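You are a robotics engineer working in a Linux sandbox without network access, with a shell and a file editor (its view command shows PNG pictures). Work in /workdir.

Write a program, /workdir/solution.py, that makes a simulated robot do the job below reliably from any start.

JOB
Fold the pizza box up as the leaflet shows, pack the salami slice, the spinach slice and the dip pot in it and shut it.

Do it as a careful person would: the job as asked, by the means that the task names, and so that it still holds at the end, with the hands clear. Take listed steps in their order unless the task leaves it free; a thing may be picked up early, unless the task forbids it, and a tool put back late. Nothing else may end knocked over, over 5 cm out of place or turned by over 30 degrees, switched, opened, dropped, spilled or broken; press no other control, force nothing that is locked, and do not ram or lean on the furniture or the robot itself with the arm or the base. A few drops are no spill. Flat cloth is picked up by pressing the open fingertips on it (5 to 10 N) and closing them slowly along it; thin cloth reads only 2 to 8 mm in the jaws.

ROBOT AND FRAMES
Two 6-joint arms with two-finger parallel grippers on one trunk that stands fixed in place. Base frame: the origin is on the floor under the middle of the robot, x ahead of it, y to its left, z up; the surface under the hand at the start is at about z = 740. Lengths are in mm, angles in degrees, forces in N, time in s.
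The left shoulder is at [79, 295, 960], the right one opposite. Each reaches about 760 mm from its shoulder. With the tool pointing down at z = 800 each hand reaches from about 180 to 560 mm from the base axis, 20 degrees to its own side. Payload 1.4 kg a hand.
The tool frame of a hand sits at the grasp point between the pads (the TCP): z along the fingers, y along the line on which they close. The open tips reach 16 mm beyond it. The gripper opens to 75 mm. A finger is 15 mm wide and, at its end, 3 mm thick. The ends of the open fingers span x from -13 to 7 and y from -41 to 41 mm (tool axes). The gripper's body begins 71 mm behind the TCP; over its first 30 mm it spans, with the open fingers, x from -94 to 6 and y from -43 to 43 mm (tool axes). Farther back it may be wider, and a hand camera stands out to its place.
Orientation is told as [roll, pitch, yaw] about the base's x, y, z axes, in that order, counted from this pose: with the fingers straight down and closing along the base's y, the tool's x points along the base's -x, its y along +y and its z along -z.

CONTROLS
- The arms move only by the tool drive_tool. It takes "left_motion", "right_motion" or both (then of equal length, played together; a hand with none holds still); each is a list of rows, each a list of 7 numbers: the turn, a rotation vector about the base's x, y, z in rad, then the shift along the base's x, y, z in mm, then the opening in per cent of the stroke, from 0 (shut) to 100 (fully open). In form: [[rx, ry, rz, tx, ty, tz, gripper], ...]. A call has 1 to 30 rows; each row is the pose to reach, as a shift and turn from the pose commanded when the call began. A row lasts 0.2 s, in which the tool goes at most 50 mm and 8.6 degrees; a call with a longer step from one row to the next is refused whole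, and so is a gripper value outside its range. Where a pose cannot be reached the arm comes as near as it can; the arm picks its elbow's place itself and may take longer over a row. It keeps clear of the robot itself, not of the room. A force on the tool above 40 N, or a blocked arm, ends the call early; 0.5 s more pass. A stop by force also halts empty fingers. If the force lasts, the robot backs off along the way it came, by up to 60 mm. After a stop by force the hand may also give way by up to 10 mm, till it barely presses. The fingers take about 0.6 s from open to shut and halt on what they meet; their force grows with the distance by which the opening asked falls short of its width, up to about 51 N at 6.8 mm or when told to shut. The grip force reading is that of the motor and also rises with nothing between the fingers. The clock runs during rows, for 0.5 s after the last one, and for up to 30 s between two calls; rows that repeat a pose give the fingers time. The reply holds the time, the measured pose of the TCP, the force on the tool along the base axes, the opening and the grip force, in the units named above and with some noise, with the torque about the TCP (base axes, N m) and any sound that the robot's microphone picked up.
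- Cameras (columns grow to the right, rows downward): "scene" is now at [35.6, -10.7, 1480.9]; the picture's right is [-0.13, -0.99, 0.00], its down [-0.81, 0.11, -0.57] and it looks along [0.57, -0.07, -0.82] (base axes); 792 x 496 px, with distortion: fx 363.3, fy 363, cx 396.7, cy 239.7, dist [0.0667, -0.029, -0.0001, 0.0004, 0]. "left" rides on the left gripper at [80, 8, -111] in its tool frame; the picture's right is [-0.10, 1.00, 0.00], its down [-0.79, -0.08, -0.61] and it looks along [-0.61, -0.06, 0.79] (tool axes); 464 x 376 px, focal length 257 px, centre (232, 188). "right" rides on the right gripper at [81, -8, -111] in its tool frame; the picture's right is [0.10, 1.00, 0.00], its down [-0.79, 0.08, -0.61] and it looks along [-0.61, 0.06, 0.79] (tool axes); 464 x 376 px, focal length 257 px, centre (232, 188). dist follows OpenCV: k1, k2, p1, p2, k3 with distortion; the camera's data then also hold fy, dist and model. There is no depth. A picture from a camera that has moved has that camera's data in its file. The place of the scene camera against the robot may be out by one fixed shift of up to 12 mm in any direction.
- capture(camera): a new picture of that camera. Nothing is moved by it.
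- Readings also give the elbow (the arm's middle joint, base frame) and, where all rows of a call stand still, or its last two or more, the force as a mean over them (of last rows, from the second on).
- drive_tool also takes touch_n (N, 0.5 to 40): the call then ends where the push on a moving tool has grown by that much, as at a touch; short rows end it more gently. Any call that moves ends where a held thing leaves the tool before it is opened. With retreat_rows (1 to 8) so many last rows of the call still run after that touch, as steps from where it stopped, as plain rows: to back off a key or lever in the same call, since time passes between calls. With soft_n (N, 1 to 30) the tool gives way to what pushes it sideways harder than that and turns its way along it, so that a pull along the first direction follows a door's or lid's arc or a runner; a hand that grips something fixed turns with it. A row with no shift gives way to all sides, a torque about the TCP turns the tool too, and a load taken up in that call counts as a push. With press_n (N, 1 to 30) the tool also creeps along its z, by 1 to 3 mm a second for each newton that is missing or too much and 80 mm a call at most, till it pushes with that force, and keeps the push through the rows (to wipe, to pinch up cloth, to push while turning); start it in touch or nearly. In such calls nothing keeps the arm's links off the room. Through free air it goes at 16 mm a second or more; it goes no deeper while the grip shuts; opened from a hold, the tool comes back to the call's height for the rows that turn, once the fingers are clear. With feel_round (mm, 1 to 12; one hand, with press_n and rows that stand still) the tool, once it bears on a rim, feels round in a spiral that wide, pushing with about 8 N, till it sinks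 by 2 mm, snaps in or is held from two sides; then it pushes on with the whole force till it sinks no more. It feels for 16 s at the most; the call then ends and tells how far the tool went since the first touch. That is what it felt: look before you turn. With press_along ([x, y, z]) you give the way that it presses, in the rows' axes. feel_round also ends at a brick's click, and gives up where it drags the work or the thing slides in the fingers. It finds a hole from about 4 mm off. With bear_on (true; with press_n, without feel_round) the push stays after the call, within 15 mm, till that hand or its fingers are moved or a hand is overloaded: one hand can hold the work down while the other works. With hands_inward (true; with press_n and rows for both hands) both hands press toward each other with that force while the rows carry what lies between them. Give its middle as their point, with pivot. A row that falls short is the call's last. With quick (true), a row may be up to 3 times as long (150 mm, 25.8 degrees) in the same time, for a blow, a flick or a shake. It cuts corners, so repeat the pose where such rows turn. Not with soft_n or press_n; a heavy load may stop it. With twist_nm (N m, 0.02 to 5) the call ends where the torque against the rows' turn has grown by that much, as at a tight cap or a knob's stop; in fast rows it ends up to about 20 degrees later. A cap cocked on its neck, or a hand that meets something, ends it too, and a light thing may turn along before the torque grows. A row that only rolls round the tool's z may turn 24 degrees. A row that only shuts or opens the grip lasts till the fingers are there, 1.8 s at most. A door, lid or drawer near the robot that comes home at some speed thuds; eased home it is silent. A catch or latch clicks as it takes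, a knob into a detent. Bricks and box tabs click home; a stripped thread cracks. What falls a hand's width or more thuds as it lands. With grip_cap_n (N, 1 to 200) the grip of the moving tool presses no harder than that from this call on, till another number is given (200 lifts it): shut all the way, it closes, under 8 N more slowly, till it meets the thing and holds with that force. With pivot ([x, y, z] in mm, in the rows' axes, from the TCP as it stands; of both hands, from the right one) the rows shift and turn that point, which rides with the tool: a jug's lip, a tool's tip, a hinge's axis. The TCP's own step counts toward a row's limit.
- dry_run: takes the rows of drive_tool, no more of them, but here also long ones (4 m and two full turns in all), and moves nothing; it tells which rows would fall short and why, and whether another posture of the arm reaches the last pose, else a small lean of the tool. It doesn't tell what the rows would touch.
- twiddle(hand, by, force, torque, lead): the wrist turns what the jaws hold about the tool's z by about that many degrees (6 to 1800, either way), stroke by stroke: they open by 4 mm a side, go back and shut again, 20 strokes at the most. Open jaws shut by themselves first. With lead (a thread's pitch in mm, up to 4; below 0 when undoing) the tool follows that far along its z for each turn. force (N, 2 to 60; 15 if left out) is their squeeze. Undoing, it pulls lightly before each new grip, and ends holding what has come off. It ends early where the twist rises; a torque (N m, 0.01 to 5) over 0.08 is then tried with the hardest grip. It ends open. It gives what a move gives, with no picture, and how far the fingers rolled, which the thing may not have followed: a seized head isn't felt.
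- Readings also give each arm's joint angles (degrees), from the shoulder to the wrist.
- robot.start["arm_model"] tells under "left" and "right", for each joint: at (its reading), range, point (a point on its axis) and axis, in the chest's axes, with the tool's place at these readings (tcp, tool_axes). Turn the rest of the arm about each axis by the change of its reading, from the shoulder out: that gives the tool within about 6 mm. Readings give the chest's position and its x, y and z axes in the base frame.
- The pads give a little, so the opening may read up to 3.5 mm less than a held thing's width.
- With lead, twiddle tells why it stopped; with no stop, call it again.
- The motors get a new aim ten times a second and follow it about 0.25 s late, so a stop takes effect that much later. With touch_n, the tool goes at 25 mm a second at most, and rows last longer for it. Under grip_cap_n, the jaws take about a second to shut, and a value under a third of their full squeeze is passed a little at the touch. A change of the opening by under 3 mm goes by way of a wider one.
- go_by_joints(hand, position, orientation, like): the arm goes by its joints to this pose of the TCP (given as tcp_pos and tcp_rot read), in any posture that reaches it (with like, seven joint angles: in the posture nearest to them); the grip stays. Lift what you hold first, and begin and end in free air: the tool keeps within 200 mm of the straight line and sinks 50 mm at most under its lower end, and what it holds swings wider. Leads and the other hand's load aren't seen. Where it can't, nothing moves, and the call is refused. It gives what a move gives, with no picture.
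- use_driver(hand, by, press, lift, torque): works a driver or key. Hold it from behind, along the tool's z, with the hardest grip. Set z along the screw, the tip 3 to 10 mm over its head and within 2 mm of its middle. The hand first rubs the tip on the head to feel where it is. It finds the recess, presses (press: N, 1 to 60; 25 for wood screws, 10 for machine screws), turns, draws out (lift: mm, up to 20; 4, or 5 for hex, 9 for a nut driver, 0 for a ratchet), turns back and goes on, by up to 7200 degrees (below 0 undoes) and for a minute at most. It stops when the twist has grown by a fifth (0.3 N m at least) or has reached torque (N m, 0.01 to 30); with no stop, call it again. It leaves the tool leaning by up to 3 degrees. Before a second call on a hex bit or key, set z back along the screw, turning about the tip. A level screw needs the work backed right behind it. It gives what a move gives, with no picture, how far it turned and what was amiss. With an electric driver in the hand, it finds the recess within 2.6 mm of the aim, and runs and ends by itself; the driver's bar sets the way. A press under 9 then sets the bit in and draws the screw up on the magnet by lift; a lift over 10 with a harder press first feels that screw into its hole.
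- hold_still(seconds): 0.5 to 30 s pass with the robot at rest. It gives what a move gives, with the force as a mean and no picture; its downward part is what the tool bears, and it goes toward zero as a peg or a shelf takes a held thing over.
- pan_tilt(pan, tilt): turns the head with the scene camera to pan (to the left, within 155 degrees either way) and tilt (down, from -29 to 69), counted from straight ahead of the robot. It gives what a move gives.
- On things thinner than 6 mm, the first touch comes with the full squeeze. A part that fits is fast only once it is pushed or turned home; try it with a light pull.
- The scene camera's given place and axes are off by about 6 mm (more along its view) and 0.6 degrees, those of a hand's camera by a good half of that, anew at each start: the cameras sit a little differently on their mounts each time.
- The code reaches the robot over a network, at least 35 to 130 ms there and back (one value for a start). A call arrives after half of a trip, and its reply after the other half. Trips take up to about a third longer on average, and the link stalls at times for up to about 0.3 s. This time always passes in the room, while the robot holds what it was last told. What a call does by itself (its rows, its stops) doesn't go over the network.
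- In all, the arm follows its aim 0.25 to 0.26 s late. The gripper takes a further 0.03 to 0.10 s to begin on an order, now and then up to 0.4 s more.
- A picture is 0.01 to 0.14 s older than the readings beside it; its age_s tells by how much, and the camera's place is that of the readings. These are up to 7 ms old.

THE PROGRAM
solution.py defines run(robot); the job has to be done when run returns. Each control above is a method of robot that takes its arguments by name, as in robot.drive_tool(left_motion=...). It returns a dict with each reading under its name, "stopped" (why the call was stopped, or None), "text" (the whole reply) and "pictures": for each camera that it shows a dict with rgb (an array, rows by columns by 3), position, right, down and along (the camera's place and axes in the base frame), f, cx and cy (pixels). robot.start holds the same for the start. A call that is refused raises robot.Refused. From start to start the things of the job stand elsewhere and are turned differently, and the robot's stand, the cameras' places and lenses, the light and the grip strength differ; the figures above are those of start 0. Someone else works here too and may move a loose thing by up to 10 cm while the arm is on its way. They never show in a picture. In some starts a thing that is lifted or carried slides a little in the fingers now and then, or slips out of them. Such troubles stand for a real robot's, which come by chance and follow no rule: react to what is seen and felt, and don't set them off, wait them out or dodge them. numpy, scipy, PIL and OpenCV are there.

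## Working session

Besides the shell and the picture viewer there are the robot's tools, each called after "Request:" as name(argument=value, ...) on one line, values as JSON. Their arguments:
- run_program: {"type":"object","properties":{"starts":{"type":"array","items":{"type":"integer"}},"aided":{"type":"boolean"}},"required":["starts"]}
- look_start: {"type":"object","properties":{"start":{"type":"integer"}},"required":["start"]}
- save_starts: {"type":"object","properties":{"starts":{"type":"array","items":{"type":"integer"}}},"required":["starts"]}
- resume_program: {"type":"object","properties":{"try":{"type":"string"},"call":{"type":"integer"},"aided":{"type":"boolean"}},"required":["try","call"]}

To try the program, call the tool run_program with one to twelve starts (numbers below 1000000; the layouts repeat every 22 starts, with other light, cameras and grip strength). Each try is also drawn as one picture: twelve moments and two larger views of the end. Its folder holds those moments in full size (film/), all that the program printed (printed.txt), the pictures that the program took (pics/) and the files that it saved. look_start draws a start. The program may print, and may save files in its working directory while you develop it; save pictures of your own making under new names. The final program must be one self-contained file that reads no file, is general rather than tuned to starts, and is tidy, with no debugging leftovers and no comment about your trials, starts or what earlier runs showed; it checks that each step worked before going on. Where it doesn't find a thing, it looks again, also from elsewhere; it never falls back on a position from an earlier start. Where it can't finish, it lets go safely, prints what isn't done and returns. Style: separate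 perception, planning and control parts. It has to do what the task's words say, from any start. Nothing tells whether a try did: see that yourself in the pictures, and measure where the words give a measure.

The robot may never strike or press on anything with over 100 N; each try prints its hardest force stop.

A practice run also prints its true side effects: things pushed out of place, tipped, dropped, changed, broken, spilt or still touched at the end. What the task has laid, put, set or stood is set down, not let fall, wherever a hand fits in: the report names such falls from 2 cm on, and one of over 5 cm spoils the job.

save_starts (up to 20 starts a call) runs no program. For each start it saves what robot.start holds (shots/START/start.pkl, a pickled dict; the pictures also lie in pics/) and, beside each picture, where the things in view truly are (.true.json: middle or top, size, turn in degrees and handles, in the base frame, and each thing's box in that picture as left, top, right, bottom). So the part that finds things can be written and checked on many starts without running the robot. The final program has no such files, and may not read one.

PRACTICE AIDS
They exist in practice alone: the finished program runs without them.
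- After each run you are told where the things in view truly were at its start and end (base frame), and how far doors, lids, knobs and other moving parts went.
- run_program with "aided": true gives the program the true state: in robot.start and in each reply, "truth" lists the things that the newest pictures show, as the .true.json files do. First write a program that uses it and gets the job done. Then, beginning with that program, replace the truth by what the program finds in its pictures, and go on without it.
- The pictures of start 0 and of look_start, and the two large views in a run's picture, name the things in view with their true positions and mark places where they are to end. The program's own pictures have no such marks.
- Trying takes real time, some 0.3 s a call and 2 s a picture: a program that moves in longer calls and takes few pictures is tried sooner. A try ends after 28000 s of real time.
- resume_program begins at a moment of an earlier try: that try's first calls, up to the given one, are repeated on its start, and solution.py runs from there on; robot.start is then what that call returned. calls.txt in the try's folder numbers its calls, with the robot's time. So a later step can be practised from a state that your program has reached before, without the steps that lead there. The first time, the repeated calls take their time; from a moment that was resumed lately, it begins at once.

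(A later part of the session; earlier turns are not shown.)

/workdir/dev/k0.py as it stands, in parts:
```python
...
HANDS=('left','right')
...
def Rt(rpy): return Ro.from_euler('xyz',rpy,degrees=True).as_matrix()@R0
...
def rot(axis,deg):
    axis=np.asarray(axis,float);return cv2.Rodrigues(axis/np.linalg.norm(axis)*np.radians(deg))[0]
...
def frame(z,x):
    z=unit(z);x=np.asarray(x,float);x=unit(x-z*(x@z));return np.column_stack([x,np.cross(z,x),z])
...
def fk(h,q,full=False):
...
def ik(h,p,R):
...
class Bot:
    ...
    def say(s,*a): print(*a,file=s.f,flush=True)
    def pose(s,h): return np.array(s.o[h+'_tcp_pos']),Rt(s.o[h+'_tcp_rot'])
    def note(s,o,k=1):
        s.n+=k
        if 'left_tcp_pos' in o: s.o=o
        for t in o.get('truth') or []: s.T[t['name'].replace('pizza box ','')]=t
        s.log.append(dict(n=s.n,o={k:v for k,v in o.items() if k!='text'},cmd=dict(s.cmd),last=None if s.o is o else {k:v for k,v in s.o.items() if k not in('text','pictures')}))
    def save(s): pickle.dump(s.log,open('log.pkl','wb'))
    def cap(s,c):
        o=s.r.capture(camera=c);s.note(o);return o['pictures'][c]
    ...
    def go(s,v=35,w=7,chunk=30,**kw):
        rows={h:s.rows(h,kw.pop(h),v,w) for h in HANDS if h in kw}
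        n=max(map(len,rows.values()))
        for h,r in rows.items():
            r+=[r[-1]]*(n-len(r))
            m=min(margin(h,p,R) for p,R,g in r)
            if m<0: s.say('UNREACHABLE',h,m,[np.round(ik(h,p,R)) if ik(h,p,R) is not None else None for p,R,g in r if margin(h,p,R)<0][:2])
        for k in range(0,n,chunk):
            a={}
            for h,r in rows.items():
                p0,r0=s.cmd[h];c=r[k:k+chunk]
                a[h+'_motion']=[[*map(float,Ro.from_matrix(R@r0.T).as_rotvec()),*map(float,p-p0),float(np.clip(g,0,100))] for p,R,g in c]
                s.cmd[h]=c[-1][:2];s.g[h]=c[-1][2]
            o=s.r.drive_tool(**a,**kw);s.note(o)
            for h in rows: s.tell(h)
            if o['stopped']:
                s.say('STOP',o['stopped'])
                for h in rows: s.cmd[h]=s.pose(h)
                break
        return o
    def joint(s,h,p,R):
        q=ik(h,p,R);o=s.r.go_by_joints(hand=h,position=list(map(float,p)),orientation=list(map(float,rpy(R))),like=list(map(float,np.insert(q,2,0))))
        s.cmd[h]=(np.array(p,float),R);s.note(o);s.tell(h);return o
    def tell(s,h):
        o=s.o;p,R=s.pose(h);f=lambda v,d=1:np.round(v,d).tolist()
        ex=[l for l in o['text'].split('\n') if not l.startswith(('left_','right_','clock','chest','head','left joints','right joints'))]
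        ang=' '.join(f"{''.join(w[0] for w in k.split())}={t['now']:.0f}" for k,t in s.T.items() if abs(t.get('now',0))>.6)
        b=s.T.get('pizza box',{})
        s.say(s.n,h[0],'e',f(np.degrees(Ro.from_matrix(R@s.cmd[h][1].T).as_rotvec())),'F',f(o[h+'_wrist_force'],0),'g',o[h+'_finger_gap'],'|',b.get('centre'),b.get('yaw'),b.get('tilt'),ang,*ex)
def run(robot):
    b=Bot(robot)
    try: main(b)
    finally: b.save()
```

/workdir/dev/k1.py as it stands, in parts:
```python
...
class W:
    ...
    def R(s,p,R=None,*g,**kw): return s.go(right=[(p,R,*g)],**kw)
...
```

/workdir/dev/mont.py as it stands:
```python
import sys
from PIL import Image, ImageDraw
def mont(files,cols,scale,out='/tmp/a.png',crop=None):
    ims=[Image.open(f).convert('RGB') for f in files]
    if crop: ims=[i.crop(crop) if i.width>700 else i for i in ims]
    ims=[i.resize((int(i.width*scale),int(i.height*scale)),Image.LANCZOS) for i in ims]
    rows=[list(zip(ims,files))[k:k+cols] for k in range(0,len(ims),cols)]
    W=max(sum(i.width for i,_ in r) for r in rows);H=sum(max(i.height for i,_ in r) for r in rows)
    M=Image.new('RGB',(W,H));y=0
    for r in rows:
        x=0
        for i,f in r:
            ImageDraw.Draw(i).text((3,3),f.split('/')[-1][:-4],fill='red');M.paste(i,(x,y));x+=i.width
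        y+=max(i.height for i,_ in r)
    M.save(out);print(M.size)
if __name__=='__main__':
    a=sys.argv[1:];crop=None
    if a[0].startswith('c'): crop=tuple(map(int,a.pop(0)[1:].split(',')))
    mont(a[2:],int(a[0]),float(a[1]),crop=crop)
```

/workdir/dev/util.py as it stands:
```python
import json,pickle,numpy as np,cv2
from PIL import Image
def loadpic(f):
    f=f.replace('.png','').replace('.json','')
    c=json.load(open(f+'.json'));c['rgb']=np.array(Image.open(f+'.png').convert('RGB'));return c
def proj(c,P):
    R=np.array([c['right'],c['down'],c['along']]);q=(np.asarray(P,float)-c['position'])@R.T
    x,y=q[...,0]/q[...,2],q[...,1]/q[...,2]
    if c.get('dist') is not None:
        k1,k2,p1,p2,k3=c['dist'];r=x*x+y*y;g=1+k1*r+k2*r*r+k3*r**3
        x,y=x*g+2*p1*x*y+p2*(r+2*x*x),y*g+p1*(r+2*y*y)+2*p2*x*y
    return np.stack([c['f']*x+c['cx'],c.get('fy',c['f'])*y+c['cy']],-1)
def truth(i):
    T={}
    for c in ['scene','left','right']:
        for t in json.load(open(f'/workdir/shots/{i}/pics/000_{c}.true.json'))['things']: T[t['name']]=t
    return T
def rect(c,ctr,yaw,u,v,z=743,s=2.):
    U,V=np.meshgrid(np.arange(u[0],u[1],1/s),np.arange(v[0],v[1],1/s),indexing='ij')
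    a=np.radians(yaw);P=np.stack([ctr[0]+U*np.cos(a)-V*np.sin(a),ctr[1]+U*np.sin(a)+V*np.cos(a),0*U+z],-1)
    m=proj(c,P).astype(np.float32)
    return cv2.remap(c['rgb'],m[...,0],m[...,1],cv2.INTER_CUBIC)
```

View /tmp/a.png

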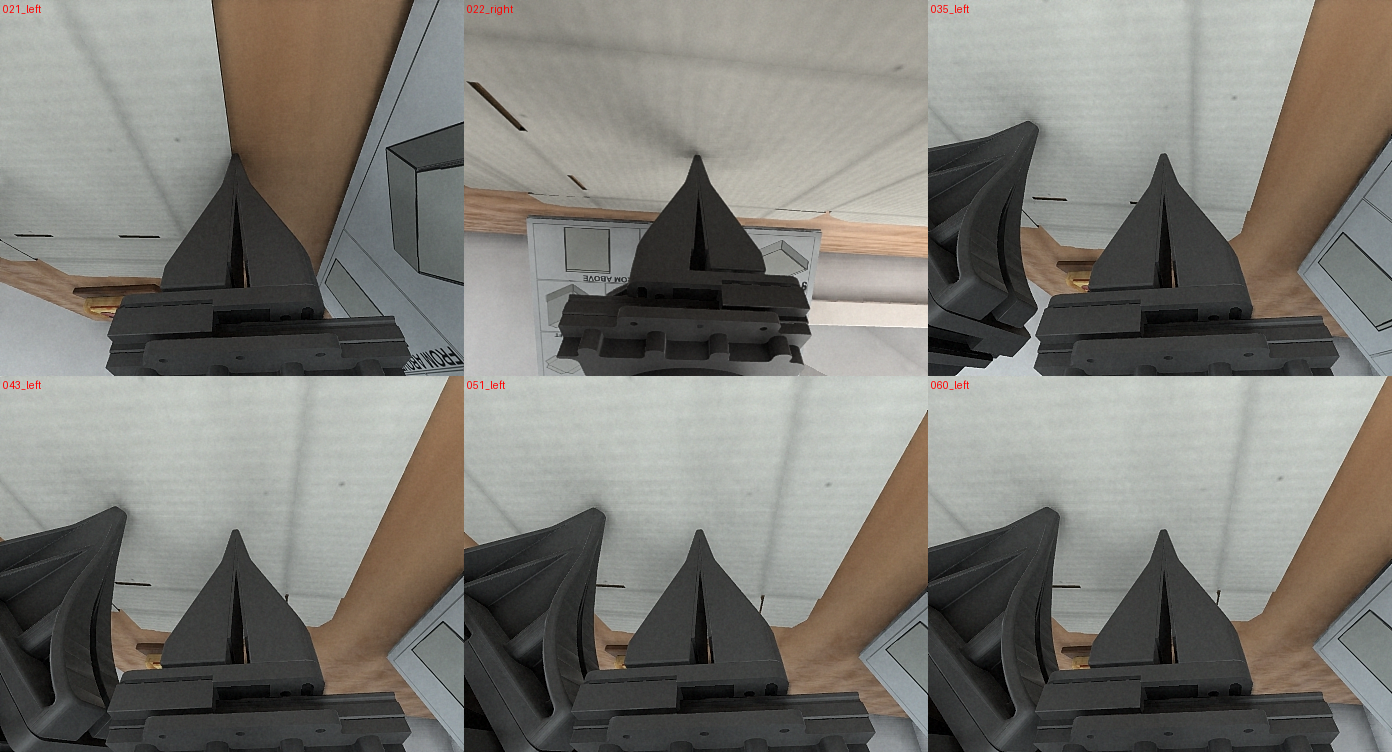

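```bash
cd /workdir/dev; python3 - <<'E'
from k0 import *
np.set_printoptions(suppress=True,linewidth=200,precision=2)
L=pickle.load(open('../runs/006_start2/log.pkl','rb'))
for e in L:
    o=e['o']
    for h,ns in (('right',(2,3,4,6,8,9,51)),('left',(12,13,14,15,17,20,48))):
        if e['n'] in ns:
            q=ik(h,np.array(o[h+'_tcp_pos']),Rt(o[h+'_tcp_rot']));qc=ik(h,*e['cmd'][h]);p,R,P,A=fk(h,q,True)
            tau=np.cross(A,(p-P)/1000)@o[h+'_wrist_force']+A@o[h+'_ft_torque']
            print(e['n'],h[0],'dq',q-qc,'tau',tau)
E
python3 - <<'E'
import sys;sys.path.insert(0,'/workdir/dev')
from util import *
from k0 import *
np.set_printoptions(suppress=True,linewidth=200,precision=1)
for i in range(0,6):
    d=pickle.load(open(f'/workdir/shots/{i}/start.pkl','rb'))
    for h in ['left']:
        c=d['pictures'][h];R=Rt(d[h+'_tcp_rot']);p=np.array(d[h+'_tcp_pos'])
        print(i,R.T@(c['position']-p),(R.T@c['along'])*100,proj(c,p+R@[0,-37.5,16]),proj(c,p+R@[0,37.5,16]))
E
```

```text
2 r dq [-0.03 -0.81  0.41  0.16  0.1   0.17] tau [ 0.25 -0.12  0.86  0.7  -0.05  0.03]
3 r dq [ 0.18 -0.69  0.27  0.48  0.12  0.11] tau [-0.45 -0.85 -0.3   0.03  0.13 -0.04]
4 r dq [ 0.12 -1.15 -0.02  0.82  0.08  0.12] tau [ 0.07 -1.63 -0.17  0.32 -0.01 -0.04]
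6 r dq [ 0.16 -1.74 -0.63  1.32  0.06  0.11] tau [ 0.18 -3.31 -0.51  0.49 -0.05 -0.01]
8 r dq [-0.   -2.74 -0.67  0.85  0.08  0.13] tau [-0.17 -3.28 -0.09  0.74  0.08 -0.01]
9 r dq [ 0.07 -2.75 -0.71  0.9   0.06  0.11] tau [ 0.12 -3.72 -1.31 -0.03 -0.01  0.02]
12 l dq [ 0.03 -0.46  0.17 -0.05  0.21 -0.11] tau [-0.39  0.18  0.24  0.16  0.19 -0.03]
13 l dq [ 0.04 -0.36  0.15 -0.05  0.27 -0.11] tau [0.04 0.33 0.46 0.29 0.01 0.02]
14 l dq [-0.48  0.05 -0.19 -0.43  0.28 -0.57] tau [-0.54 -0.93 -1.14 -0.6   0.14 -0.09]
15 l dq [-0.7   0.02 -0.23 -0.92  0.94 -0.65] tau [-0.94 -0.8  -1.17 -0.7   0.3  -0.16]
17 l dq [-1.03 -0.08 -0.19 -1.98  2.56 -0.99] tau [-1.23 -0.67 -1.04 -0.65  0.47 -0.23]
20 l dq [-1.14  0.49 -0.01 -2.7   2.55 -1.1 ] tau [-1.53 -0.6  -1.65 -1.24  0.57 -0.28]
48 l dq [-1.74  0.3  -0.52 -1.29  2.01 -1.35] tau [-2.32 -0.39 -1.15 -0.66  0.45 -0.33]
51 r dq [ 0.07 -2.62 -0.72  0.38  0.1   0.07] tau [ 0.54 -3.64 -1.41 -0.13 -0.15  0.06]
0 [  80.5    7.1 -110.2] [-61.  -6.  79.] [170.  170.1] [298.8 159.3]
1 [  80.9    7.3 -110.3] [-60.9  -5.9  79.1] [169.6 170.5] [298. 160.]
2 [  79.9    7.8 -110.6] [-60.8  -6.   79.1] [168.8 169.3] [297.6 158.8]
3 [  80.1    8.  -110.4] [-60.9  -6.   79.1] [168.5 169.7] [297.2 158.8]
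4 [  80.     7.8 -109.8] [-61.   -5.8  79.1] [168. 170.] [297.2 159.2]
5 [  80.4    7.6 -110.4] [-60.9  -5.8  79.1] [168.8 169.8] [297.4 159.4]
```

```bash
cd /workdir/dev; cat > k1.py <<'E'
OFF={'left':np.array([0.54,-0.7,1.5,-2.16,1.68,0.37]),'right':np.array([-1.36,0.55,-1.33,3.6,0.18,-0.88])}
KP=np.radians([80,80,80,10,10,10.])
class W:
    """box-frame tip control; waypoint=(p,R,grip,F); finger s.fi[h] in -1,0,1 picks the controlled tip"""
    def __init__(s,b):
        s.b=b;s.upd();s.fi={h:0 for h in HANDS}
        s.cur={h:(*s.tip(h),b.g[h],np.zeros(3)) for h in HANDS}
    def upd(s):
        t=s.b.T['pizza box'];B=rot([0,0,1],t['yaw']);c=np.array([*t['centre'][:2],740.])
        if hasattr(s,'cur'):
            s.cur={h:(B.T@(s.B@p+s.c-c),B.T@s.B@R,g,B.T@s.B@F) for h,(p,R,g,F) in s.cur.items()}
        s.B,s.c=B,c
    def finger(s,h,k):
        p,R,g,F=s.cur[h];s.cur[h]=(p+R[:,1]*(k-s.fi[h])*g*.375,R,g,F);s.fi[h]=k
    def tip(s,h):
        p,R=fk(h,ik(h,*s.b.pose(h))+OFF[h]);return s.B.T@(p+R@[0,s.fi[h]*s.b.o[h+'_finger_gap']/2,16]-s.c),s.B.T@R
    def conv(s,h,p,R,g,F):
        R=s.B@R;t=s.B@np.array(p,float)+s.c;p=t-R@[0,s.fi[h]*g*.375,16];q=ik(h,p,R)
        assert q is not None,(h,p)
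        _,_,P,A=fk(h,q,True)
        return fk(h,q-OFF[h]+np.cross(A,(t-P)/1000)@(s.B@F)/KP)
    def go(s,**kw):
        hs=[h for h in HANDS if h in kw]
        for h in hs:
            way=[]
            for wp in kw[h]:
                wp=list(wp)+[None]*4
                s.cur[h]=tuple(c if n is None else np.array(n,float) for c,n in zip(s.cur[h],wp));way.append((*s.conv(h,*s.cur[h]),float(s.cur[h][2])))
            kw[h]=way
        o=s.b.go(**kw)
        for h in hs: s.b.say('     ',h[0],'cmd',np.round(s.cur[h][0]).tolist(),'tip',np.round(s.tip(h)[0],1).tolist())
        return o
    def L(s,p=None,R=None,g=None,F=None,**kw): return s.go(left=[(p,R,g,F)],**kw)
    def R(s,p=None,R=None,g=None,F=None,**kw): return s.go(right=[(p,R,g,F)],**kw)
    def J(s,h,p,R): s.cur[h]=(np.array(p,float),R,s.cur[h][2],np.zeros(3));return s.b.joint(h,*s.conv(h,*s.cur[h]))
    def wait(s,t,h='left'): s.b.note(s.b.r.hold_still(seconds=t));s.b.tell(h)
def sd(a): return np.sin(np.radians(a))
def cd(a): return np.cos(np.radians(a))
Z3=np.zeros(3)
E
python3 - <<'E'
s=open('k0.py').read()
s=s.replace("'e',f(np.degrees(Ro.from_matrix(R@s.cmd[h][1].T).as_rotvec())),","")
open('k0.py','w').write(s)
E
cat > e3.py <<'E'
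def main(b):
    w=W(b)
    Rr=frame([.55,0,-1],[-1,0,0]);Rl=frame([-.15,-.25,-1],[0,1,0])
    w.go(left=[([160,0,120],Rl,0)],right=[([-40,0,120],Rr,0)])
    w.R([-40,0,20]);w.R([-40,0,9],v=10);w.R(F=[0,0,-20],v=8);w.upd();b.cap('left')
    for name,tilt,g,push,down in (('closed',8,0,10,3),('pad',10,100,10,3),('wedge',40,100,10,8),('pad25',25,100,6,3)):
        b.say(name);Rl=frame([-np.tan(np.radians(tilt)),-.4,-1],[0,1,0]);w.finger('left',1)
        w.go(left=[([155,40,30],Rl,g,Z3),([155,40,2],),(None,None,None,[0,0,-down])],v=15)
        z=w.tip('left')[0][2]
        w.L([143,40,z],v=5);w.L(F=[-push,0,-down/2],v=8)
        p=w.tip('left')[0];b.cap('left')
        for dz in (3,6,10,15,22):
            w.L(p+[0,0,dz],F=[-push,0,0],v=3)
        w.L([160,40,30],F=Z3,v=15);w.upd()
        if b.T['right side']['now']>4: break
E
cat k0.py k1.py e3.py > ../solution.py; python3 mock.py 2
```

```text
mock done
```

Request:
run_program(starts=[2], aided=true)

```text
start 2: the program ran to its end; ended at 65 s after 45 calls; force stops 0; side effects: pizza box is still touched; picture: runs/007_start2/film.png
truly, at the start (base frame, mm): pizza box middle [393.0, 113.0, 741.0], turned 47.0 degrees; salami slice middle [577.0, -106.0, 760.0], turned -117.0 degrees; pizza box inside top [391.0, 114.0, 743.0], turned 47.0 degrees; spinach slice middle [655.0, -151.0, 760.0], turned -123.0 degrees; dip pot middle [734.0, -191.0, 762.0], turned -110.0 degrees; pizza box left front ear middle [402.0, -56.0, 741.0], turned to -0.0 degrees (shut 90.0, open 0.0); pizza box left back ear middle [225.0, 111.0, 741.0], turned to 0.0 degrees (shut 90.0, open 0.0); pizza box left side middle [313.0, 28.0, 741.0], turned to 0.0 degrees (shut 90.0, open 0.0); pizza box back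 wall middle [304.0, 196.0, 741.0], turned to -0.0 degrees (shut 90.0, open 0.0); pizza box left lid wing middle [144.0, 200.0, 741.0], turned to 0.0 degrees (shut 90.0, open 0.0); pizza box inner wall middle [521.0, -8.0, 741.0], turned to 0.0 degrees (shut 90.0, open 0.0); pizza box wall top middle [501.0, 10.0, 741.0], turned to -0.0 degrees (shut 90.0, open 0.0); pizza box front wall middle [481.0, 30.0, 741.0], turned to -0.0 degrees (shut 90.0, open 0.0); pizza box lid middle [220.0, 275.0, 741.0], turned to 0.0 degrees (shut 90.0, open 0.0); pizza box right back ear middle [384.0, 280.0, 741.0], turned to 0.0 degrees (shut 90.0, open 0.0); pizza box right side middle [472.0, 197.0, 741.0], turned to 0.0 degrees (shut 90.0, open 0.0)
truly, at the end (base frame, mm): pizza box middle [373.0, 103.0, 741.0], turned 56.0 degrees; salami slice middle [577.0, -106.0, 760.0], turned -117.0 degrees; pizza box inside top [371.0, 104.0, 743.0], turned 56.0 degrees; spinach slice middle [655.0, -151.0, 760.0], turned -123.0 degrees; dip pot middle [734.0, -191.0, 762.0], turned -110.0 degrees; pizza box right side middle [438.0, 199.0, 741.0], turned to 0.0 degrees (shut 90.0, open 0.0); pizza box left side middle [308.0, 7.0, 742.0], turned to 0.1 degrees (shut 90.0, open 0.0); pizza box right back ear middle [338.0, 267.0, 742.0], turned to 0.1 degrees (shut 90.0, open 0.0); pizza box back wall middle [272.0, 171.0, 741.0], turned to 0.0 degrees (shut 90.0, open 0.0); pizza box front wall middle [473.0, 35.0, 742.0], turned to 0.0 degrees (shut 90.0, open 0.0); pizza box left back ear middle [208.0, 75.0, 742.0], turned to 0.1 degrees (shut 90.0, open 0.0); pizza box left front ear middle [409.0, -62.0, 742.0], turned to 0.0 degrees (shut 90.0, open 0.0); pizza box wall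 top middle [496.0, 19.0, 742.0], turned to -0.0 degrees (shut 90.0, open 0.0); pizza box right front ear middle [539.0, 130.0, 742.0], turned to 0.0 degrees (shut 90.0, open 0.0); pizza box inner wall middle [519.0, 4.0, 742.0], turned to -0.0 degrees (shut 90.0, open 0.0); pizza box leaflet middle [610.0, 343.0, 873.0], turned -41.0 degrees
truly, parts that move: pizza box left front ear turns from 90 (shut) to 0 (open) degrees: -0 at the start, -0 to -0 on the way, 0 at the end; pizza box left back ear turns from 90 (shut) to 0 (open) degrees: 0 at the start, 0 to 0.1 on the way, 0.1 at the end; pizza box left side turns from 90 (shut) to 0 (open) degrees: 0 at the start, 0 to 0.1 on the way, 0.1 at the end; pizza box back wall turns from 90 (shut) to 0 (open) degrees: -0 at the start, -0 to 0.1 on the way, 0 at the end; pizza box left lid wing turns from 90 (shut) to 0 (open) degrees: 0 at the start, 0 to 0 on the way, 0 at the end; pizza box inner wall turns from 90 (shut) to 0 (open) degrees: 0 at the start, 0 to 0 on the way, -0 at the end; pizza box wall top turns from 90 (shut) to 0 (open) degrees: -0 at the start, -0 to -0 on the way, -0 at the end; pizza box front wall turns from 90 (shut) to 0 (open) degrees: -0 at the start, -0 to 0.1 on the way, 0 at the end
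```

```bash
cd /workdir; dev/lg; R=$(ls -d runs/* | tail -1); python3 dev/mont.py 3 1 $(ls $R/pics/*.png | grep -v 000_ | grep -v scene)
```

```text
1 l F [2,0,-1] g 0 | [393,113,741] 47 0 
1 r F [-2,-5,0] g 0 |  cmd [160,0,120] tip [157.8,0.1,121.1] cmd [-40,0,120] tip [-43.1,-0.1,122.7]
2 r F [-2,-2,2] g 0 |  cmd [-40,0,20] tip [-40.7,-0.8,24.7]
3 r F [-2,-4,2] g 0 |  cmd [-40,0,9] tip [-41.1,1,11.8]
4 r F [-2,0,21] g 0 |  cmd [-40,0,9] tip [-46.2,1.5,5.9]
closed
6 l F [-4,0,4] g 0 |  cmd [155,40,2] tip [153.9,42.9,-0.1]
7 l F [2,0,2] g 0 |  cmd [143,40,0] tip [151.3,41.9,0.2]
8 l F [2,7,3] g 0 | [392,113,741] 47 0  cmd [143,40,0] tip [137.1,44,-0.3]
10 l F [7,8,-1] g 0 | [391,112,741] 48 0  cmd [137,44,3] tip [134.7,46.6,0.7]
11 l F [9,8,-3] g 0 | [390,111,741] 48 0 rs=2 cmd [137,44,6] tip [133.5,47.9,2.3]
12 l F [6,8,-2] g 0 | [389,111,741] 48 0 rs=4 cmd [137,44,10] tip [131.7,49.5,3.6]
13 l F [10,7,-4] g 0 | [387,110,741] 49 0 rs=8 cmd [137,44,15] tip [129,52.4,7.8]
14 l F [2,-1,0] g 0 | [385,110,741] 50 0  cmd [137,44,22] tip [77.8,59.6,16.4]
15 l F [-2,0,0] g 0 |  cmd [160,40,30] tip [157.6,40.6,30.8]
pad
16 l F [1,0,4] g 74.8 |  cmd [155,40,2] tip [153.8,43.8,0.2]
17 l F [2,2,2] g 75.1 |  cmd [143,40,0] tip [152.2,43,0.1]
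18 l F [4,7,2] g 75.1 |  cmd [143,40,0] tip [135.8,44.7,-0.4]
20 l F [7,9,-2] g 75.1 | [385,109,741] 50 0  cmd [136,45,3] tip [134.7,45.3,0.3]
21 l F [7,8,-1] g 75.1 | [384,109,741] 51 0 rs=3 cmd [136,45,6] tip [134.3,46.2,2.2]
22 l F [6,8,-2] g 75.1 | [383,109,741] 51 0 rs=5 cmd [136,45,10] tip [132.3,48.6,4.3]
23 l F [6,8,-3] g 75.1 | [381,108,741] 52 0 rs=8 cmd [136,45,15] tip [129.9,51.4,6.5]
24 l F [-3,0,0] g 75.1 | [379,108,741] 53 0  cmd [136,45,22] tip [73,70.8,9.6]
25 l F [3,0,0] g 75.1 |  cmd [160,40,30] tip [159.6,40,30.5]
wedge
26 l F [0,0,1] g 75.1 | [380,109,741] 53 0  the left forearm leant on something,up to 11 N stops so far: 1 stopped in row 7 (left hand): the arm was blocked; the commanded pose is now the measured one
STOP stopped in row 7 (left hand): the arm was blocked; the commanded pose is now the measured one cmd [155,40,2] tip [155,40.1,27.8]
27 l F [3,1,-1] g 75.1 |  the left forearm leant on something,up to 4 N stops so far: 1 cmd [143,40,28] tip [154.1,46,7.9]
28 l F [-1,-1,0] g 75.1 |  stops so far: 1 cmd [143,40,28] tip [88.4,62.5,30.1]
30 l F [2,1,-1] g 75.1 |  stops so far: 1 cmd [88,62,33] tip [33.8,84.2,47.3]
31 l F [0,0,-1] g 75.1 |  stops so far: 1 cmd [88,62,36] tip [34.2,84.2,48.6]
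32 l F [-1,1,-1] g 75.1 |  stops so far: 1 cmd [88,62,40] tip [34.1,83.3,52.9]
33 l F [-1,-1,0] g 75.1 |  stops so far: 1 cmd [88,62,45] tip [34.6,83.8,58.2]
34 l F [0,0,0] g 75.1 |  stops so far: 1 cmd [88,62,52] tip [34.6,83.7,64.3]
35 l F [-5,-2,1] g 75.1 |  stops so far: 1 cmd [160,40,30] tip [159.7,38.4,32.4]
pad25
36 l F [1,0,2] g 74.8 |  stops so far: 1 cmd [155,40,2] tip [156.7,40.9,0.8]
37 l F [2,2,4] g 75.1 |  stops so far: 1 cmd [143,40,1] tip [155.5,40.5,0.9]
38 l F [0,2,2] g 75.1 | [378,107,741] 54 0  stops so far: 1 cmd [143,40,1] tip [135.7,43.8,1.1]
40 l F [7,4,-1] g 75.1 | [373,103,741] 56 0  stops so far: 1 cmd [136,44,4] tip [127.9,46.9,2]
41 l F [0,0,1] g 75.1 |  stops so far: 1 cmd [136,44,7] tip [103.3,56,7.5]
42 l F [0,0,-1] g 75.1 |  stops so far: 1 cmd [136,44,11] tip [98,60,8.3]
43 l F [1,0,0] g 75.1 |  stops so far: 1 cmd [136,44,16] tip [97.1,60.3,13.5]
44 l F [1,0,-2] g 75.1 |  stops so far: 1 cmd [136,44,23] tip [97.1,61.5,20.8]
45 l F [-4,0,1] g 75.1 |  stops so far: 1 cmd [160,40,30] tip [158.8,38.7,30.8]

(1392, 752)
```

```bash
cd /workdir/dev; python3 - <<'E'
from util import *
from k0 import rot
ims=[]
for i in range(22):
    b=truth(i)['pizza box'];c=loadpic(f'../shots/{i}/pics/000_scene');s=.3
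    im=rect(c,b['centre'],b['yaw'],(-400,450),(-620,450),z=740,s=s)[::-1,::-1].copy()
    px=lambda u,v:(int((450-v)*s),int((450-u)*s))
    for y,col in((300,(255,0,0)),(-300,(0,0,255)),):
        u,v,_=rot([0,0,1],-b['yaw'])@(np.array([60,y,0])-b['centre']);cv2.circle(im,px(u,v),4,col,-1);cv2.circle(im,px(u,v),int(500*s),col,1)
    cv2.rectangle(im,px(-141,-200),px(141,369),(0,255,0),1)
    cv2.putText(im,str(i),(3,15),0,.5,(255,255,0));ims.append(im)
ims+=[ims[0]*0]*3
Image.fromarray(np.vstack([np.hstack(ims[k:k+5]) for k in range(0,25,5)])).save('/tmp/a.png')
E
```

```text
(no output)
```

View /tmp/a.png

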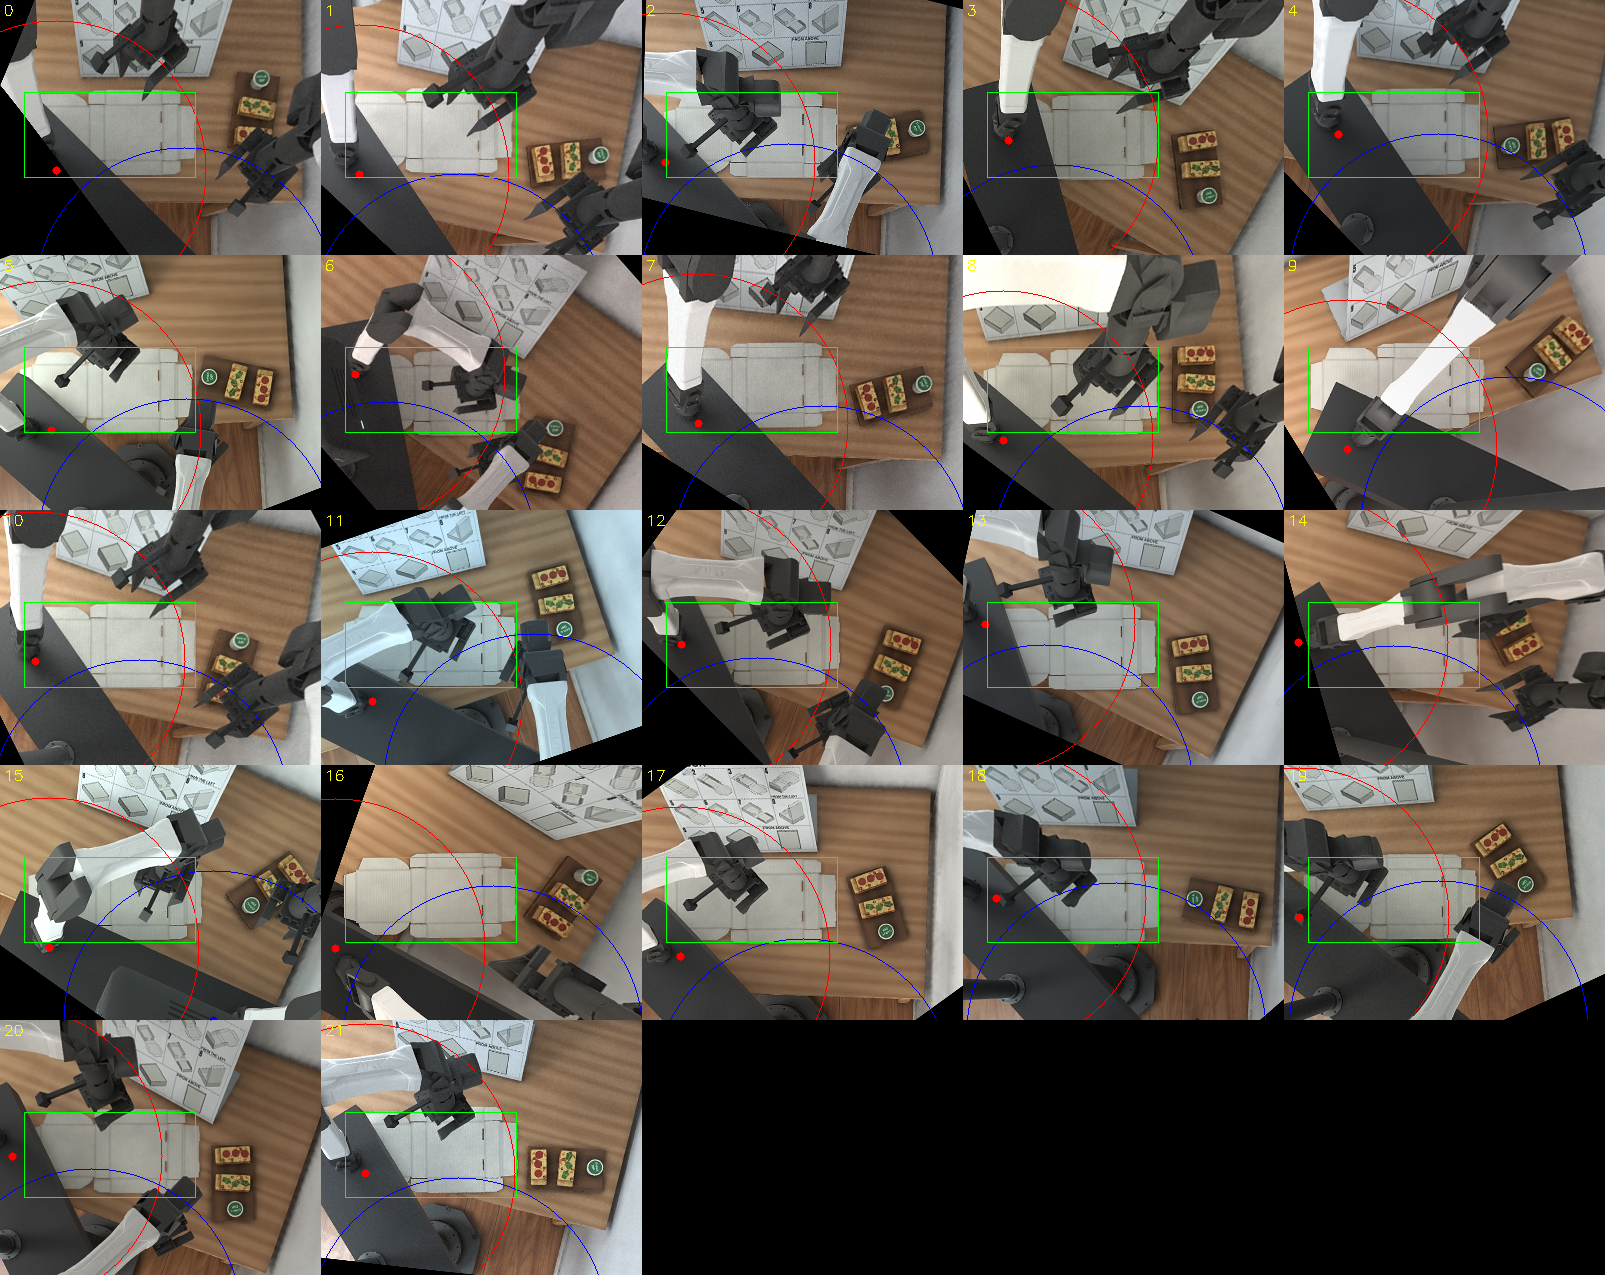

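```bash
cd /workdir/dev; cat > e4.py <<'E'
def main(b):
    w=W(b)
    Rl=frame([-.2,0,-1],[0,1,0]);Rr=frame([1,0,-.8],[-1,0,0])
    w.go(left=[([20,70,120],Rl,0)],right=[([-270,0,200],frame([.3,0,-1],[-1,0,0]),0)])
    w.go(left=[([0,70,20],),([0,70,5],),(None,None,None,[0,0,-5])],v=15)
    w.L([-135,70,5],v=10);w.L([-125,70,30],F=Z3);w.upd()
    w.go(left=[([40,20,20],),([40,20,3],),(None,None,None,[0,0,-20])],v=15);w.upd()
    Rr=frame([.7,0,-1],[-1,0,0])
    w.R([-170,0,60],Rr);b.cap('right');b.cap('scene')
    w.R([-170,0,-25]);w.R([-125,0,-25],v=10)
    for p in ([-125,0,-15],[-124,0,-10],[-122,0,-5],[-120,0,0],[-117,0,5],[-112,0,12],[-105,0,20],[-100,0,25]): w.R(p,v=4)
    w.R([-150,0,-10],v=10);w.wait(3)
    for u,h in ((-90,30),(-80,32),(-70,32),(-55,28),(-45,18)):
        w.go(right=[([-122,0,-8],),([-105,0,20],),([u,0,h],)],v=6);b.cap('left');w.R([-150,0,h],v=10);w.wait(5);w.R([-150,0,-15])
    w.wait(30)
E
cat k0.py k1.py e4.py > ../solution.py; python3 mock.py 2
```

```text
mock done
```

Request:
run_program(starts=[2], aided=true)

```text
start 2: the program ran to its end; ended at 128 s after 46 calls; force stops 0; side effects: pizza box is still touched; picture: runs/008_start2/film.png
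truly, at the start (base frame, mm): pizza box middle [393.0, 113.0, 741.0], turned 47.0 degrees; salami slice middle [577.0, -106.0, 760.0], turned -117.0 degrees; pizza box inside top [391.0, 114.0, 743.0], turned 47.0 degrees; spinach slice middle [655.0, -151.0, 760.0], turned -123.0 degrees; dip pot middle [734.0, -191.0, 762.0], turned -110.0 degrees; pizza box left front ear middle [402.0, -56.0, 741.0], turned to -0.0 degrees (shut 90.0, open 0.0); pizza box left back ear middle [225.0, 111.0, 741.0], turned to 0.0 degrees (shut 90.0, open 0.0); pizza box left side middle [313.0, 28.0, 741.0], turned to 0.0 degrees (shut 90.0, open 0.0); pizza box back wall middle [304.0, 196.0, 741.0], turned to -0.0 degrees (shut 90.0, open 0.0); pizza box left lid wing middle [144.0, 200.0, 741.0], turned to 0.0 degrees (shut 90.0, open 0.0); pizza box inner wall middle [521.0, -8.0, 741.0], turned to 0.0 degrees (shut 90.0, open 0.0); pizza box wall top middle [501.0, 10.0, 741.0], turned to -0.0 degrees (shut 90.0, open 0.0); pizza box front wall middle [481.0, 30.0, 741.0], turned to -0.0 degrees (shut 90.0, open 0.0); pizza box lid middle [220.0, 275.0, 741.0], turned to 0.0 degrees (shut 90.0, open 0.0); pizza box right back ear middle [384.0, 280.0, 741.0], turned to 0.0 degrees (shut 90.0, open 0.0); pizza box right side middle [472.0, 197.0, 741.0], turned to 0.0 degrees (shut 90.0, open 0.0)
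truly, at the end (base frame, mm): pizza box middle [338.0, 56.0, 741.0], turned 47.0 degrees; salami slice middle [577.0, -106.0, 760.0], turned -117.0 degrees; pizza box inside top [336.0, 58.0, 743.0], turned 47.0 degrees; spinach slice middle [655.0, -151.0, 760.0], turned -123.0 degrees; dip pot middle [734.0, -191.0, 762.0], turned -110.0 degrees; pizza box right side middle [416.0, 142.0, 742.0], turned to 0.1 degrees (shut 90.0, open 0.0); pizza box left side middle [259.0, -29.0, 742.0], turned to 0.1 degrees (shut 90.0, open 0.0); pizza box back wall middle [248.0, 139.0, 741.0], turned to 0.1 degrees (shut 90.0, open 0.0); pizza box right back ear middle [327.0, 224.0, 742.0], turned to 0.1 degrees (shut 90.0, open 0.0); pizza box front wall middle [427.0, -26.0, 742.0], turned to 0.0 degrees (shut 90.0, open 0.0); pizza box right front ear middle [506.0, 59.0, 742.0], turned to -0.0 degrees (shut 90.0, open 0.0); pizza box left front ear middle [349.0, -112.0, 742.0], turned to -0.0 degrees (shut 90.0, open 0.0); pizza box left back ear middle [170.0, 53.0, 742.0], turned to 0.1 degrees (shut 90.0, open 0.0); pizza box wall top middle [447.0, -45.0, 742.0], turned to -0.0 degrees (shut 90.0, open 0.0); pizza box inner wall middle [467.0, -63.0, 742.0], turned to -0.0 degrees (shut 90.0, open 0.0); pizza box lid middle [163.0, 217.0, 742.0], turned to -0.0 degrees (shut 90.0, open 0.0)
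truly, parts that move: pizza box left front ear turns from 90 (shut) to 0 (open) degrees: -0 at the start, -0 to -0 on the way, -0 at the end; pizza box left back ear turns from 90 (shut) to 0 (open) degrees: 0 at the start, 0 to 0.1 on the way, 0.1 at the end; pizza box left side turns from 90 (shut) to 0 (open) degrees: 0 at the start, 0 to 0.1 on the way, 0.1 at the end; pizza box back wall turns from 90 (shut) to 0 (open) degrees: -0 at the start, -0 to 0.1 on the way, 0.1 at the end; pizza box left lid wing turns from 90 (shut) to 0 (open) degrees: 0 at the start, 0 to 0 on the way, 0 at the end; pizza box inner wall turns from 90 (shut) to 0 (open) degrees: 0 at the start, 0 to 0 on the way, -0 at the end; pizza box wall top turns from 90 (shut) to 0 (open) degrees: -0 at the start, -0 to -0 on the way, -0 at the end; pizza box front wall turns from 90 (shut) to 0 (open) degrees: -0 at the start, -0 to -0 on the way, 0 at the end
```

```bash
cd /workdir; dev/lg; R=$(ls -d runs/* | tail -1); python3 dev/mont.py 3 .8 $(ls $R/pics/*.png | grep -v 000_ | grep -v scene)
```

```text
1 l F [0,0,0] g 0 | [393,113,741] 47 0 
1 r F [2,0,0] g 0 |  cmd [20,70,120] tip [18.7,71.6,120.9] cmd [-270,0,200] tip [-270.5,-0.4,200.8]
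2 l F [-4,2,2] g 0 |  cmd [0,70,5] tip [1.7,70.8,1.9]
3 l F [1,1,4] g 0 | [338,57,741] 47 0  cmd [-135,70,5] tip [-121.9,68.3,3.3]
4 l F [0,0,-1] g 0 | [338,56,741] 47 0  cmd [-125,70,30] tip [-126.7,71,27.7]
5 l F [3,-2,19] g 0 |  cmd [40,20,3] tip [40.5,19.7,0.8]
6 r F [1,0,2] g 0 |  right hand out of reach,approached as far as the arm can: row 4 (row 4: the arm would meet the robot's body; short by 10 mm and 1 degrees) cmd [-170,0,60] tip [-168.5,-0.1,74.9]
9 r F [1,0,1] g 0 |  right hand out of reach,approached as far as the arm can: row 1 (row 1: the arm would meet the robot's body; short by 29 mm and 0 degrees) cmd [-170,0,-25] tip [-168.6,0.1,74.9]
10 r F [0,-1,0] g 0 |  right hand out of reach,approached as far as the arm can: row 4 (row 4: the arm would meet the robot's body; short by 5 mm and 0 degrees) cmd [-125,0,-25] tip [-144,0.1,71.6]
11 r F [0,0,0] g 0 |  cmd [-125,0,-15] tip [-142.9,-0.4,79.8]
12 r F [0,-1,0] g 0 |  cmd [-124,0,-10] tip [-142.6,0.6,84.5]
13 r F [0,0,-2] g 0 |  cmd [-122,0,-5] tip [-141.1,0.2,90.5]
14 r F [1,2,-1] g 0 |  cmd [-120,0,0] tip [-138.7,-0.3,94.2]
15 r F [0,-1,-1] g 0 |  cmd [-117,0,5] tip [-134.9,0.3,100.6]
16 r F [0,1,-2] g 0 |  cmd [-112,0,12] tip [-131.4,-0.6,106.6]
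17 r F [1,1,0] g 0 |  cmd [-105,0,20] tip [-123.3,0.6,115.4]
18 r F [-2,-2,-3] g 0 |  cmd [-100,0,25] tip [-117.8,-0.2,121.1]
19 r F [0,1,0] g 0 |  cmd [-150,0,-10] tip [-167.4,-0.6,84.6]
20 l F [2,-2,18] g 0 | 
21 r F [-1,-1,0] g 0 |  cmd [-90,0,30] tip [-106.6,-0.5,126.3]
23 r F [2,1,0] g 0 |  cmd [-150,0,30] tip [-165.5,0.2,126.1]
24 l F [1,-2,18] g 0 | 
25 r F [-1,0,1] g 0 |  cmd [-150,0,-15] tip [-165.9,-0.3,83.6]
26 r F [0,-1,0] g 0 |  cmd [-80,0,32] tip [-96.6,-0.2,127.3]
28 r F [2,2,-1] g 0 |  cmd [-150,0,32] tip [-165.8,-0.3,128.6]
29 l F [1,-1,18] g 0 | 
30 r F [-1,0,3] g 0 |  cmd [-150,0,-15] tip [-167.1,0.2,85]
31 r F [-1,-2,0] g 0 |  cmd [-70,0,32] tip [-87.1,-0.3,126.5]
33 r F [1,3,-1] g 0 |  cmd [-150,0,32] tip [-168.3,-0.7,127.4]
34 l F [0,-1,18] g 0 | 
35 r F [0,1,2] g 0 |  cmd [-150,0,-15] tip [-166.2,0.5,84.4]
36 r F [-2,-4,0] g 0 |  cmd [-55,0,28] tip [-72.1,0.1,123.8]
38 r F [2,1,0] g 0 |  cmd [-150,0,28] tip [-166.6,-0.4,124.7]
39 l F [1,-1,17] g 0 | 
40 r F [0,0,2] g 0 |  cmd [-150,0,-15] tip [-166.1,0.2,83.3]
41 r F [-2,-1,1] g 0 |  cmd [-45,0,18] tip [-62.9,0.2,113.7]
43 r F [2,1,0] g 0 |  cmd [-150,0,18] tip [-165.7,-0.9,114.8]
44 l F [1,0,18] g 0 | 
45 r F [2,0,2] g 0 |  cmd [-150,0,-15] tip [-166.5,0.8,83.4]
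46 l F [1,-1,19] g 0 | 

(1113, 600)
```

```bash
cd /workdir/dev; python3 - <<'E'
from util import *
from scipy.optimize import least_squares
# beam corners read from the 2/3 scale montage
obs={'rear-left top':[(3,80,300),(4,70,286),(7,83,301),(10,52,320),(5,42,135)],'front-left top':[(17,78,79),(16,361,82),(9,168,242),(21,78,125)],'front-right top':[(10,392,172),(0,425,247)],'rear-right top':[(10,452,258),(9,469,164)]}
obs['front-left top']=[(17,159,73),(16,361,82),(9,168,242),(21,78,125)]
for n,o in obs.items():
    C=[loadpic(f'../shots/{i}/pics/000_scene') for i,_,_ in o]
    r=least_squares(lambda p:np.ravel([proj(c,p)-np.array([x,y])*1.5 for c,(_,x,y) in zip(C,o)]),[0,0,900]);print(n,r.x.round(),abs(r.fun).max().round(1))
E
python3 - <<'E'
s=open('/workdir/dev/k0.py').read()
s=s.replace("            if o['stopped']:","            if 'out of reach' in o['text']: raise SystemExit('reach')\n            if o['stopped']:")
s=s.replace("    try: main(b)\n","    try: main(b)\n    except SystemExit as e: b.say('EXIT',e)\n")
open('/workdir/dev/k0.py','w').write(s)
s=open('/workdir/dev/e4.py').read()
s=s.replace("Rr=frame([.7,0,-1],[-1,0,0])","Rr=frame([.7,0,-1],[0,-1,0]);w.c+=w.B@[0,-50,0]").replace("w.L([-135,70,5],v=10);w.L([-125,70,30]","w.L([-135,70,5],F=[-2,0,-8],v=10);w.L([-135,70,30]").replace("[40,20,20],),([40,20,3]","[60,0,20],),([60,0,3]")
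open('/workdir/dev/e4.py','w').write(s)
E
cat k0.py k1.py e4.py > ../solution.py; python3 mock.py 2
```

```text
rear-left top [-58. 388. 935.] 12.6
front-left top [ 207.  281. 1112.] 154.9
front-right top [ 186. -490.  723.] 13.1
rear-right top [ -63. -450.  849.] 1.0
mock done
```

Request:
run_program(starts=[2], aided=true)

```text
start 2: the program ran to its end; ended at 16 s after 6 calls; force stops 0; side effects: pizza box is still touched; picture: runs/009_start2/film.png
truly, at the start (base frame, mm): pizza box middle [393.0, 113.0, 741.0], turned 47.0 degrees; salami slice middle [577.0, -106.0, 760.0], turned -117.0 degrees; pizza box inside top [391.0, 114.0, 743.0], turned 47.0 degrees; spinach slice middle [655.0, -151.0, 760.0], turned -123.0 degrees; dip pot middle [734.0, -191.0, 762.0], turned -110.0 degrees; pizza box left front ear middle [402.0, -56.0, 741.0], turned to -0.0 degrees (shut 90.0, open 0.0); pizza box left back ear middle [225.0, 111.0, 741.0], turned to 0.0 degrees (shut 90.0, open 0.0); pizza box left side middle [313.0, 28.0, 741.0], turned to 0.0 degrees (shut 90.0, open 0.0); pizza box back wall middle [304.0, 196.0, 741.0], turned to -0.0 degrees (shut 90.0, open 0.0); pizza box left lid wing middle [144.0, 200.0, 741.0], turned to 0.0 degrees (shut 90.0, open 0.0); pizza box inner wall middle [521.0, -8.0, 741.0], turned to 0.0 degrees (shut 90.0, open 0.0); pizza box wall top middle [501.0, 10.0, 741.0], turned to -0.0 degrees (shut 90.0, open 0.0); pizza box front wall middle [481.0, 30.0, 741.0], turned to -0.0 degrees (shut 90.0, open 0.0); pizza box lid middle [220.0, 275.0, 741.0], turned to 0.0 degrees (shut 90.0, open 0.0); pizza box right back ear middle [384.0, 280.0, 741.0], turned to 0.0 degrees (shut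 90.0, open 0.0); pizza box right side middle [472.0, 197.0, 741.0], turned to 0.0 degrees (shut 90.0, open 0.0)
truly, at the end (base frame, mm): pizza box middle [324.0, 42.0, 741.0], turned 48.0 degrees; salami slice middle [577.0, -106.0, 760.0], turned -117.0 degrees; pizza box inside top [323.0, 43.0, 743.0], turned 48.0 degrees; spinach slice middle [655.0, -151.0, 760.0], turned -123.0 degrees; dip pot middle [734.0, -191.0, 762.0], turned -110.0 degrees; pizza box right side middle [402.0, 128.0, 742.0], turned to 0.2 degrees (shut 90.0, open 0.0); pizza box left side middle [247.0, -44.0, 742.0], turned to 0.1 degrees (shut 90.0, open 0.0); pizza box left front ear middle [337.0, -126.0, 742.0], turned to 0.0 degrees (shut 90.0, open 0.0); pizza box right back ear middle [313.0, 209.0, 742.0], turned to 0.1 degrees (shut 90.0, open 0.0); pizza box right front ear middle [493.0, 46.0, 742.0], turned to -0.0 degrees (shut 90.0, open 0.0); pizza box front wall middle [414.0, -40.0, 742.0], turned to 0.2 degrees (shut 90.0, open 0.0); pizza box back wall middle [235.0, 123.0, 742.0], turned to 0.2 degrees (shut 90.0, open 0.0); pizza box wall top middle [435.0, -58.0, 742.0], turned to 0.0 degrees (shut 90.0, open 0.0); pizza box inner wall middle [455.0, -77.0, 742.0], turned to 0.0 degrees (shut 90.0, open 0.0); pizza box left back ear middle [157.0, 37.0, 742.0], turned to 0.1 degrees (shut 90.0, open 0.0); pizza box right lid wing middle [217.0, 282.0, 742.0], turned to 0.0 degrees (shut 90.0, open 0.0)
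truly, parts that move: pizza box left front ear turns from 90 (shut) to 0 (open) degrees: -0 at the start, -0 to -0 on the way, 0 at the end; pizza box left back ear turns from 90 (shut) to 0 (open) degrees: 0 at the start, 0 to 0.1 on the way, 0.1 at the end; pizza box left side turns from 90 (shut) to 0 (open) degrees: 0 at the start, 0 to 0.1 on the way, 0.1 at the end; pizza box back wall turns from 90 (shut) to 0 (open) degrees: -0 at the start, -0 to 0.2 on the way, 0.2 at the end; pizza box left lid wing turns from 90 (shut) to 0 (open) degrees: 0 at the start, 0 to 0 on the way, 0 at the end; pizza box inner wall turns from 90 (shut) to 0 (open) degrees: 0 at the start, 0 to 0 on the way, 0 at the end; pizza box wall top turns from 90 (shut) to 0 (open) degrees: -0 at the start, -0 to -0 on the way, 0 at the end; pizza box front wall turns from 90 (shut) to 0 (open) degrees: -0 at the start, -0 to 0.2 on the way, 0.2 at the end
```

```bash
cd /workdir; dev/lg; R=$(ls -d runs/* | tail -1); python3 dev/mont.py 3 .8 $(ls $R/pics/*.png | grep -v 000_ | grep -v scene); cd dev; python3 - <<'E'
from util import *
for i in (0,1,7,17,18,20,21):
    c=loadpic(f'../shots/{i}/pics/000_scene')
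    im=rect(c,(0,0),0,(60,260),(-20,150),z=893,s=1).astype(float).max(-1);p=np.median(im,1);print(i,c['position'],60+np.argmax(p>p[:30].mean()+35))
for i in (3,4,17,20):
    c=loadpic(f'../shots/{i}/pics/000_scene')
    im=rect(c,(0,0),0,(-50,0),(300,500),z=893,s=1).astype(float).max(-1);p=np.median(im,0);print(i,300+np.argmax(p>p[:30].mean()+35))
E
```

```text
1 l F [-1,0,0] g 0 | [393,113,741] 47 0 
1 r F [3,2,1] g 0 |  cmd [20,70,120] tip [18.5,72.1,120.7] cmd [-270,0,200] tip [-270.4,-0.3,200.9]
2 l F [0,0,2] g 0 |  cmd [0,70,5] tip [2.6,69.8,1.9]
3 l F [2,2,4] g 0 | [326,43,741] 48 0  cmd [-135,70,5] tip [-126.1,68.1,3.3]
4 l F [4,-2,-2] g 0 | [324,42,742] 48 0  cmd [-135,70,30] tip [-132.8,70.1,29.3]
5 l F [-3,0,19] g 0 | [324,42,741] 48 0  cmd [60,0,3] tip [61,0,0.8]
6 r F [0,0,0] g 0 |  right hand out of reach,approached as far as the arm can: row 13 (row 13: the arm would meet the robot's body; short by 4 mm and 3 degrees)
EXIT reach

0 [35.6, -10.7, 1480.9] 158
1 [30.9, 18.5, 1477.5] 151
7 [31.5, 20.7, 1478.6] 163
17 [404.6, -342.0, 2122.6] 177
18 [403.3, -414.8, 1767.2] 186
20 [405.1, -278.1, 1720.2] 207
21 [321.0, -107.1, 1838.0] 238
3 398
4 419
17 405
20 404Traceback (most recent call last):
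  File "/workdir/dev/mont.py", line 19, in <module>
    mont(a[2:],int(a[0]),float(a[1]),crop=crop)
    ~~~~^^^^^^^^^^^^^^^^^^^^^^^^^^^^^^^^^^^^^^^
  File "/workdir/dev/mont.py", line 8, in mont
    W=max(sum(i.width for i,_ in r) for r in rows);H=sum(max(i.height for i,_ in r) for r in rows)
ValueError: max() iterable argument is empty
```

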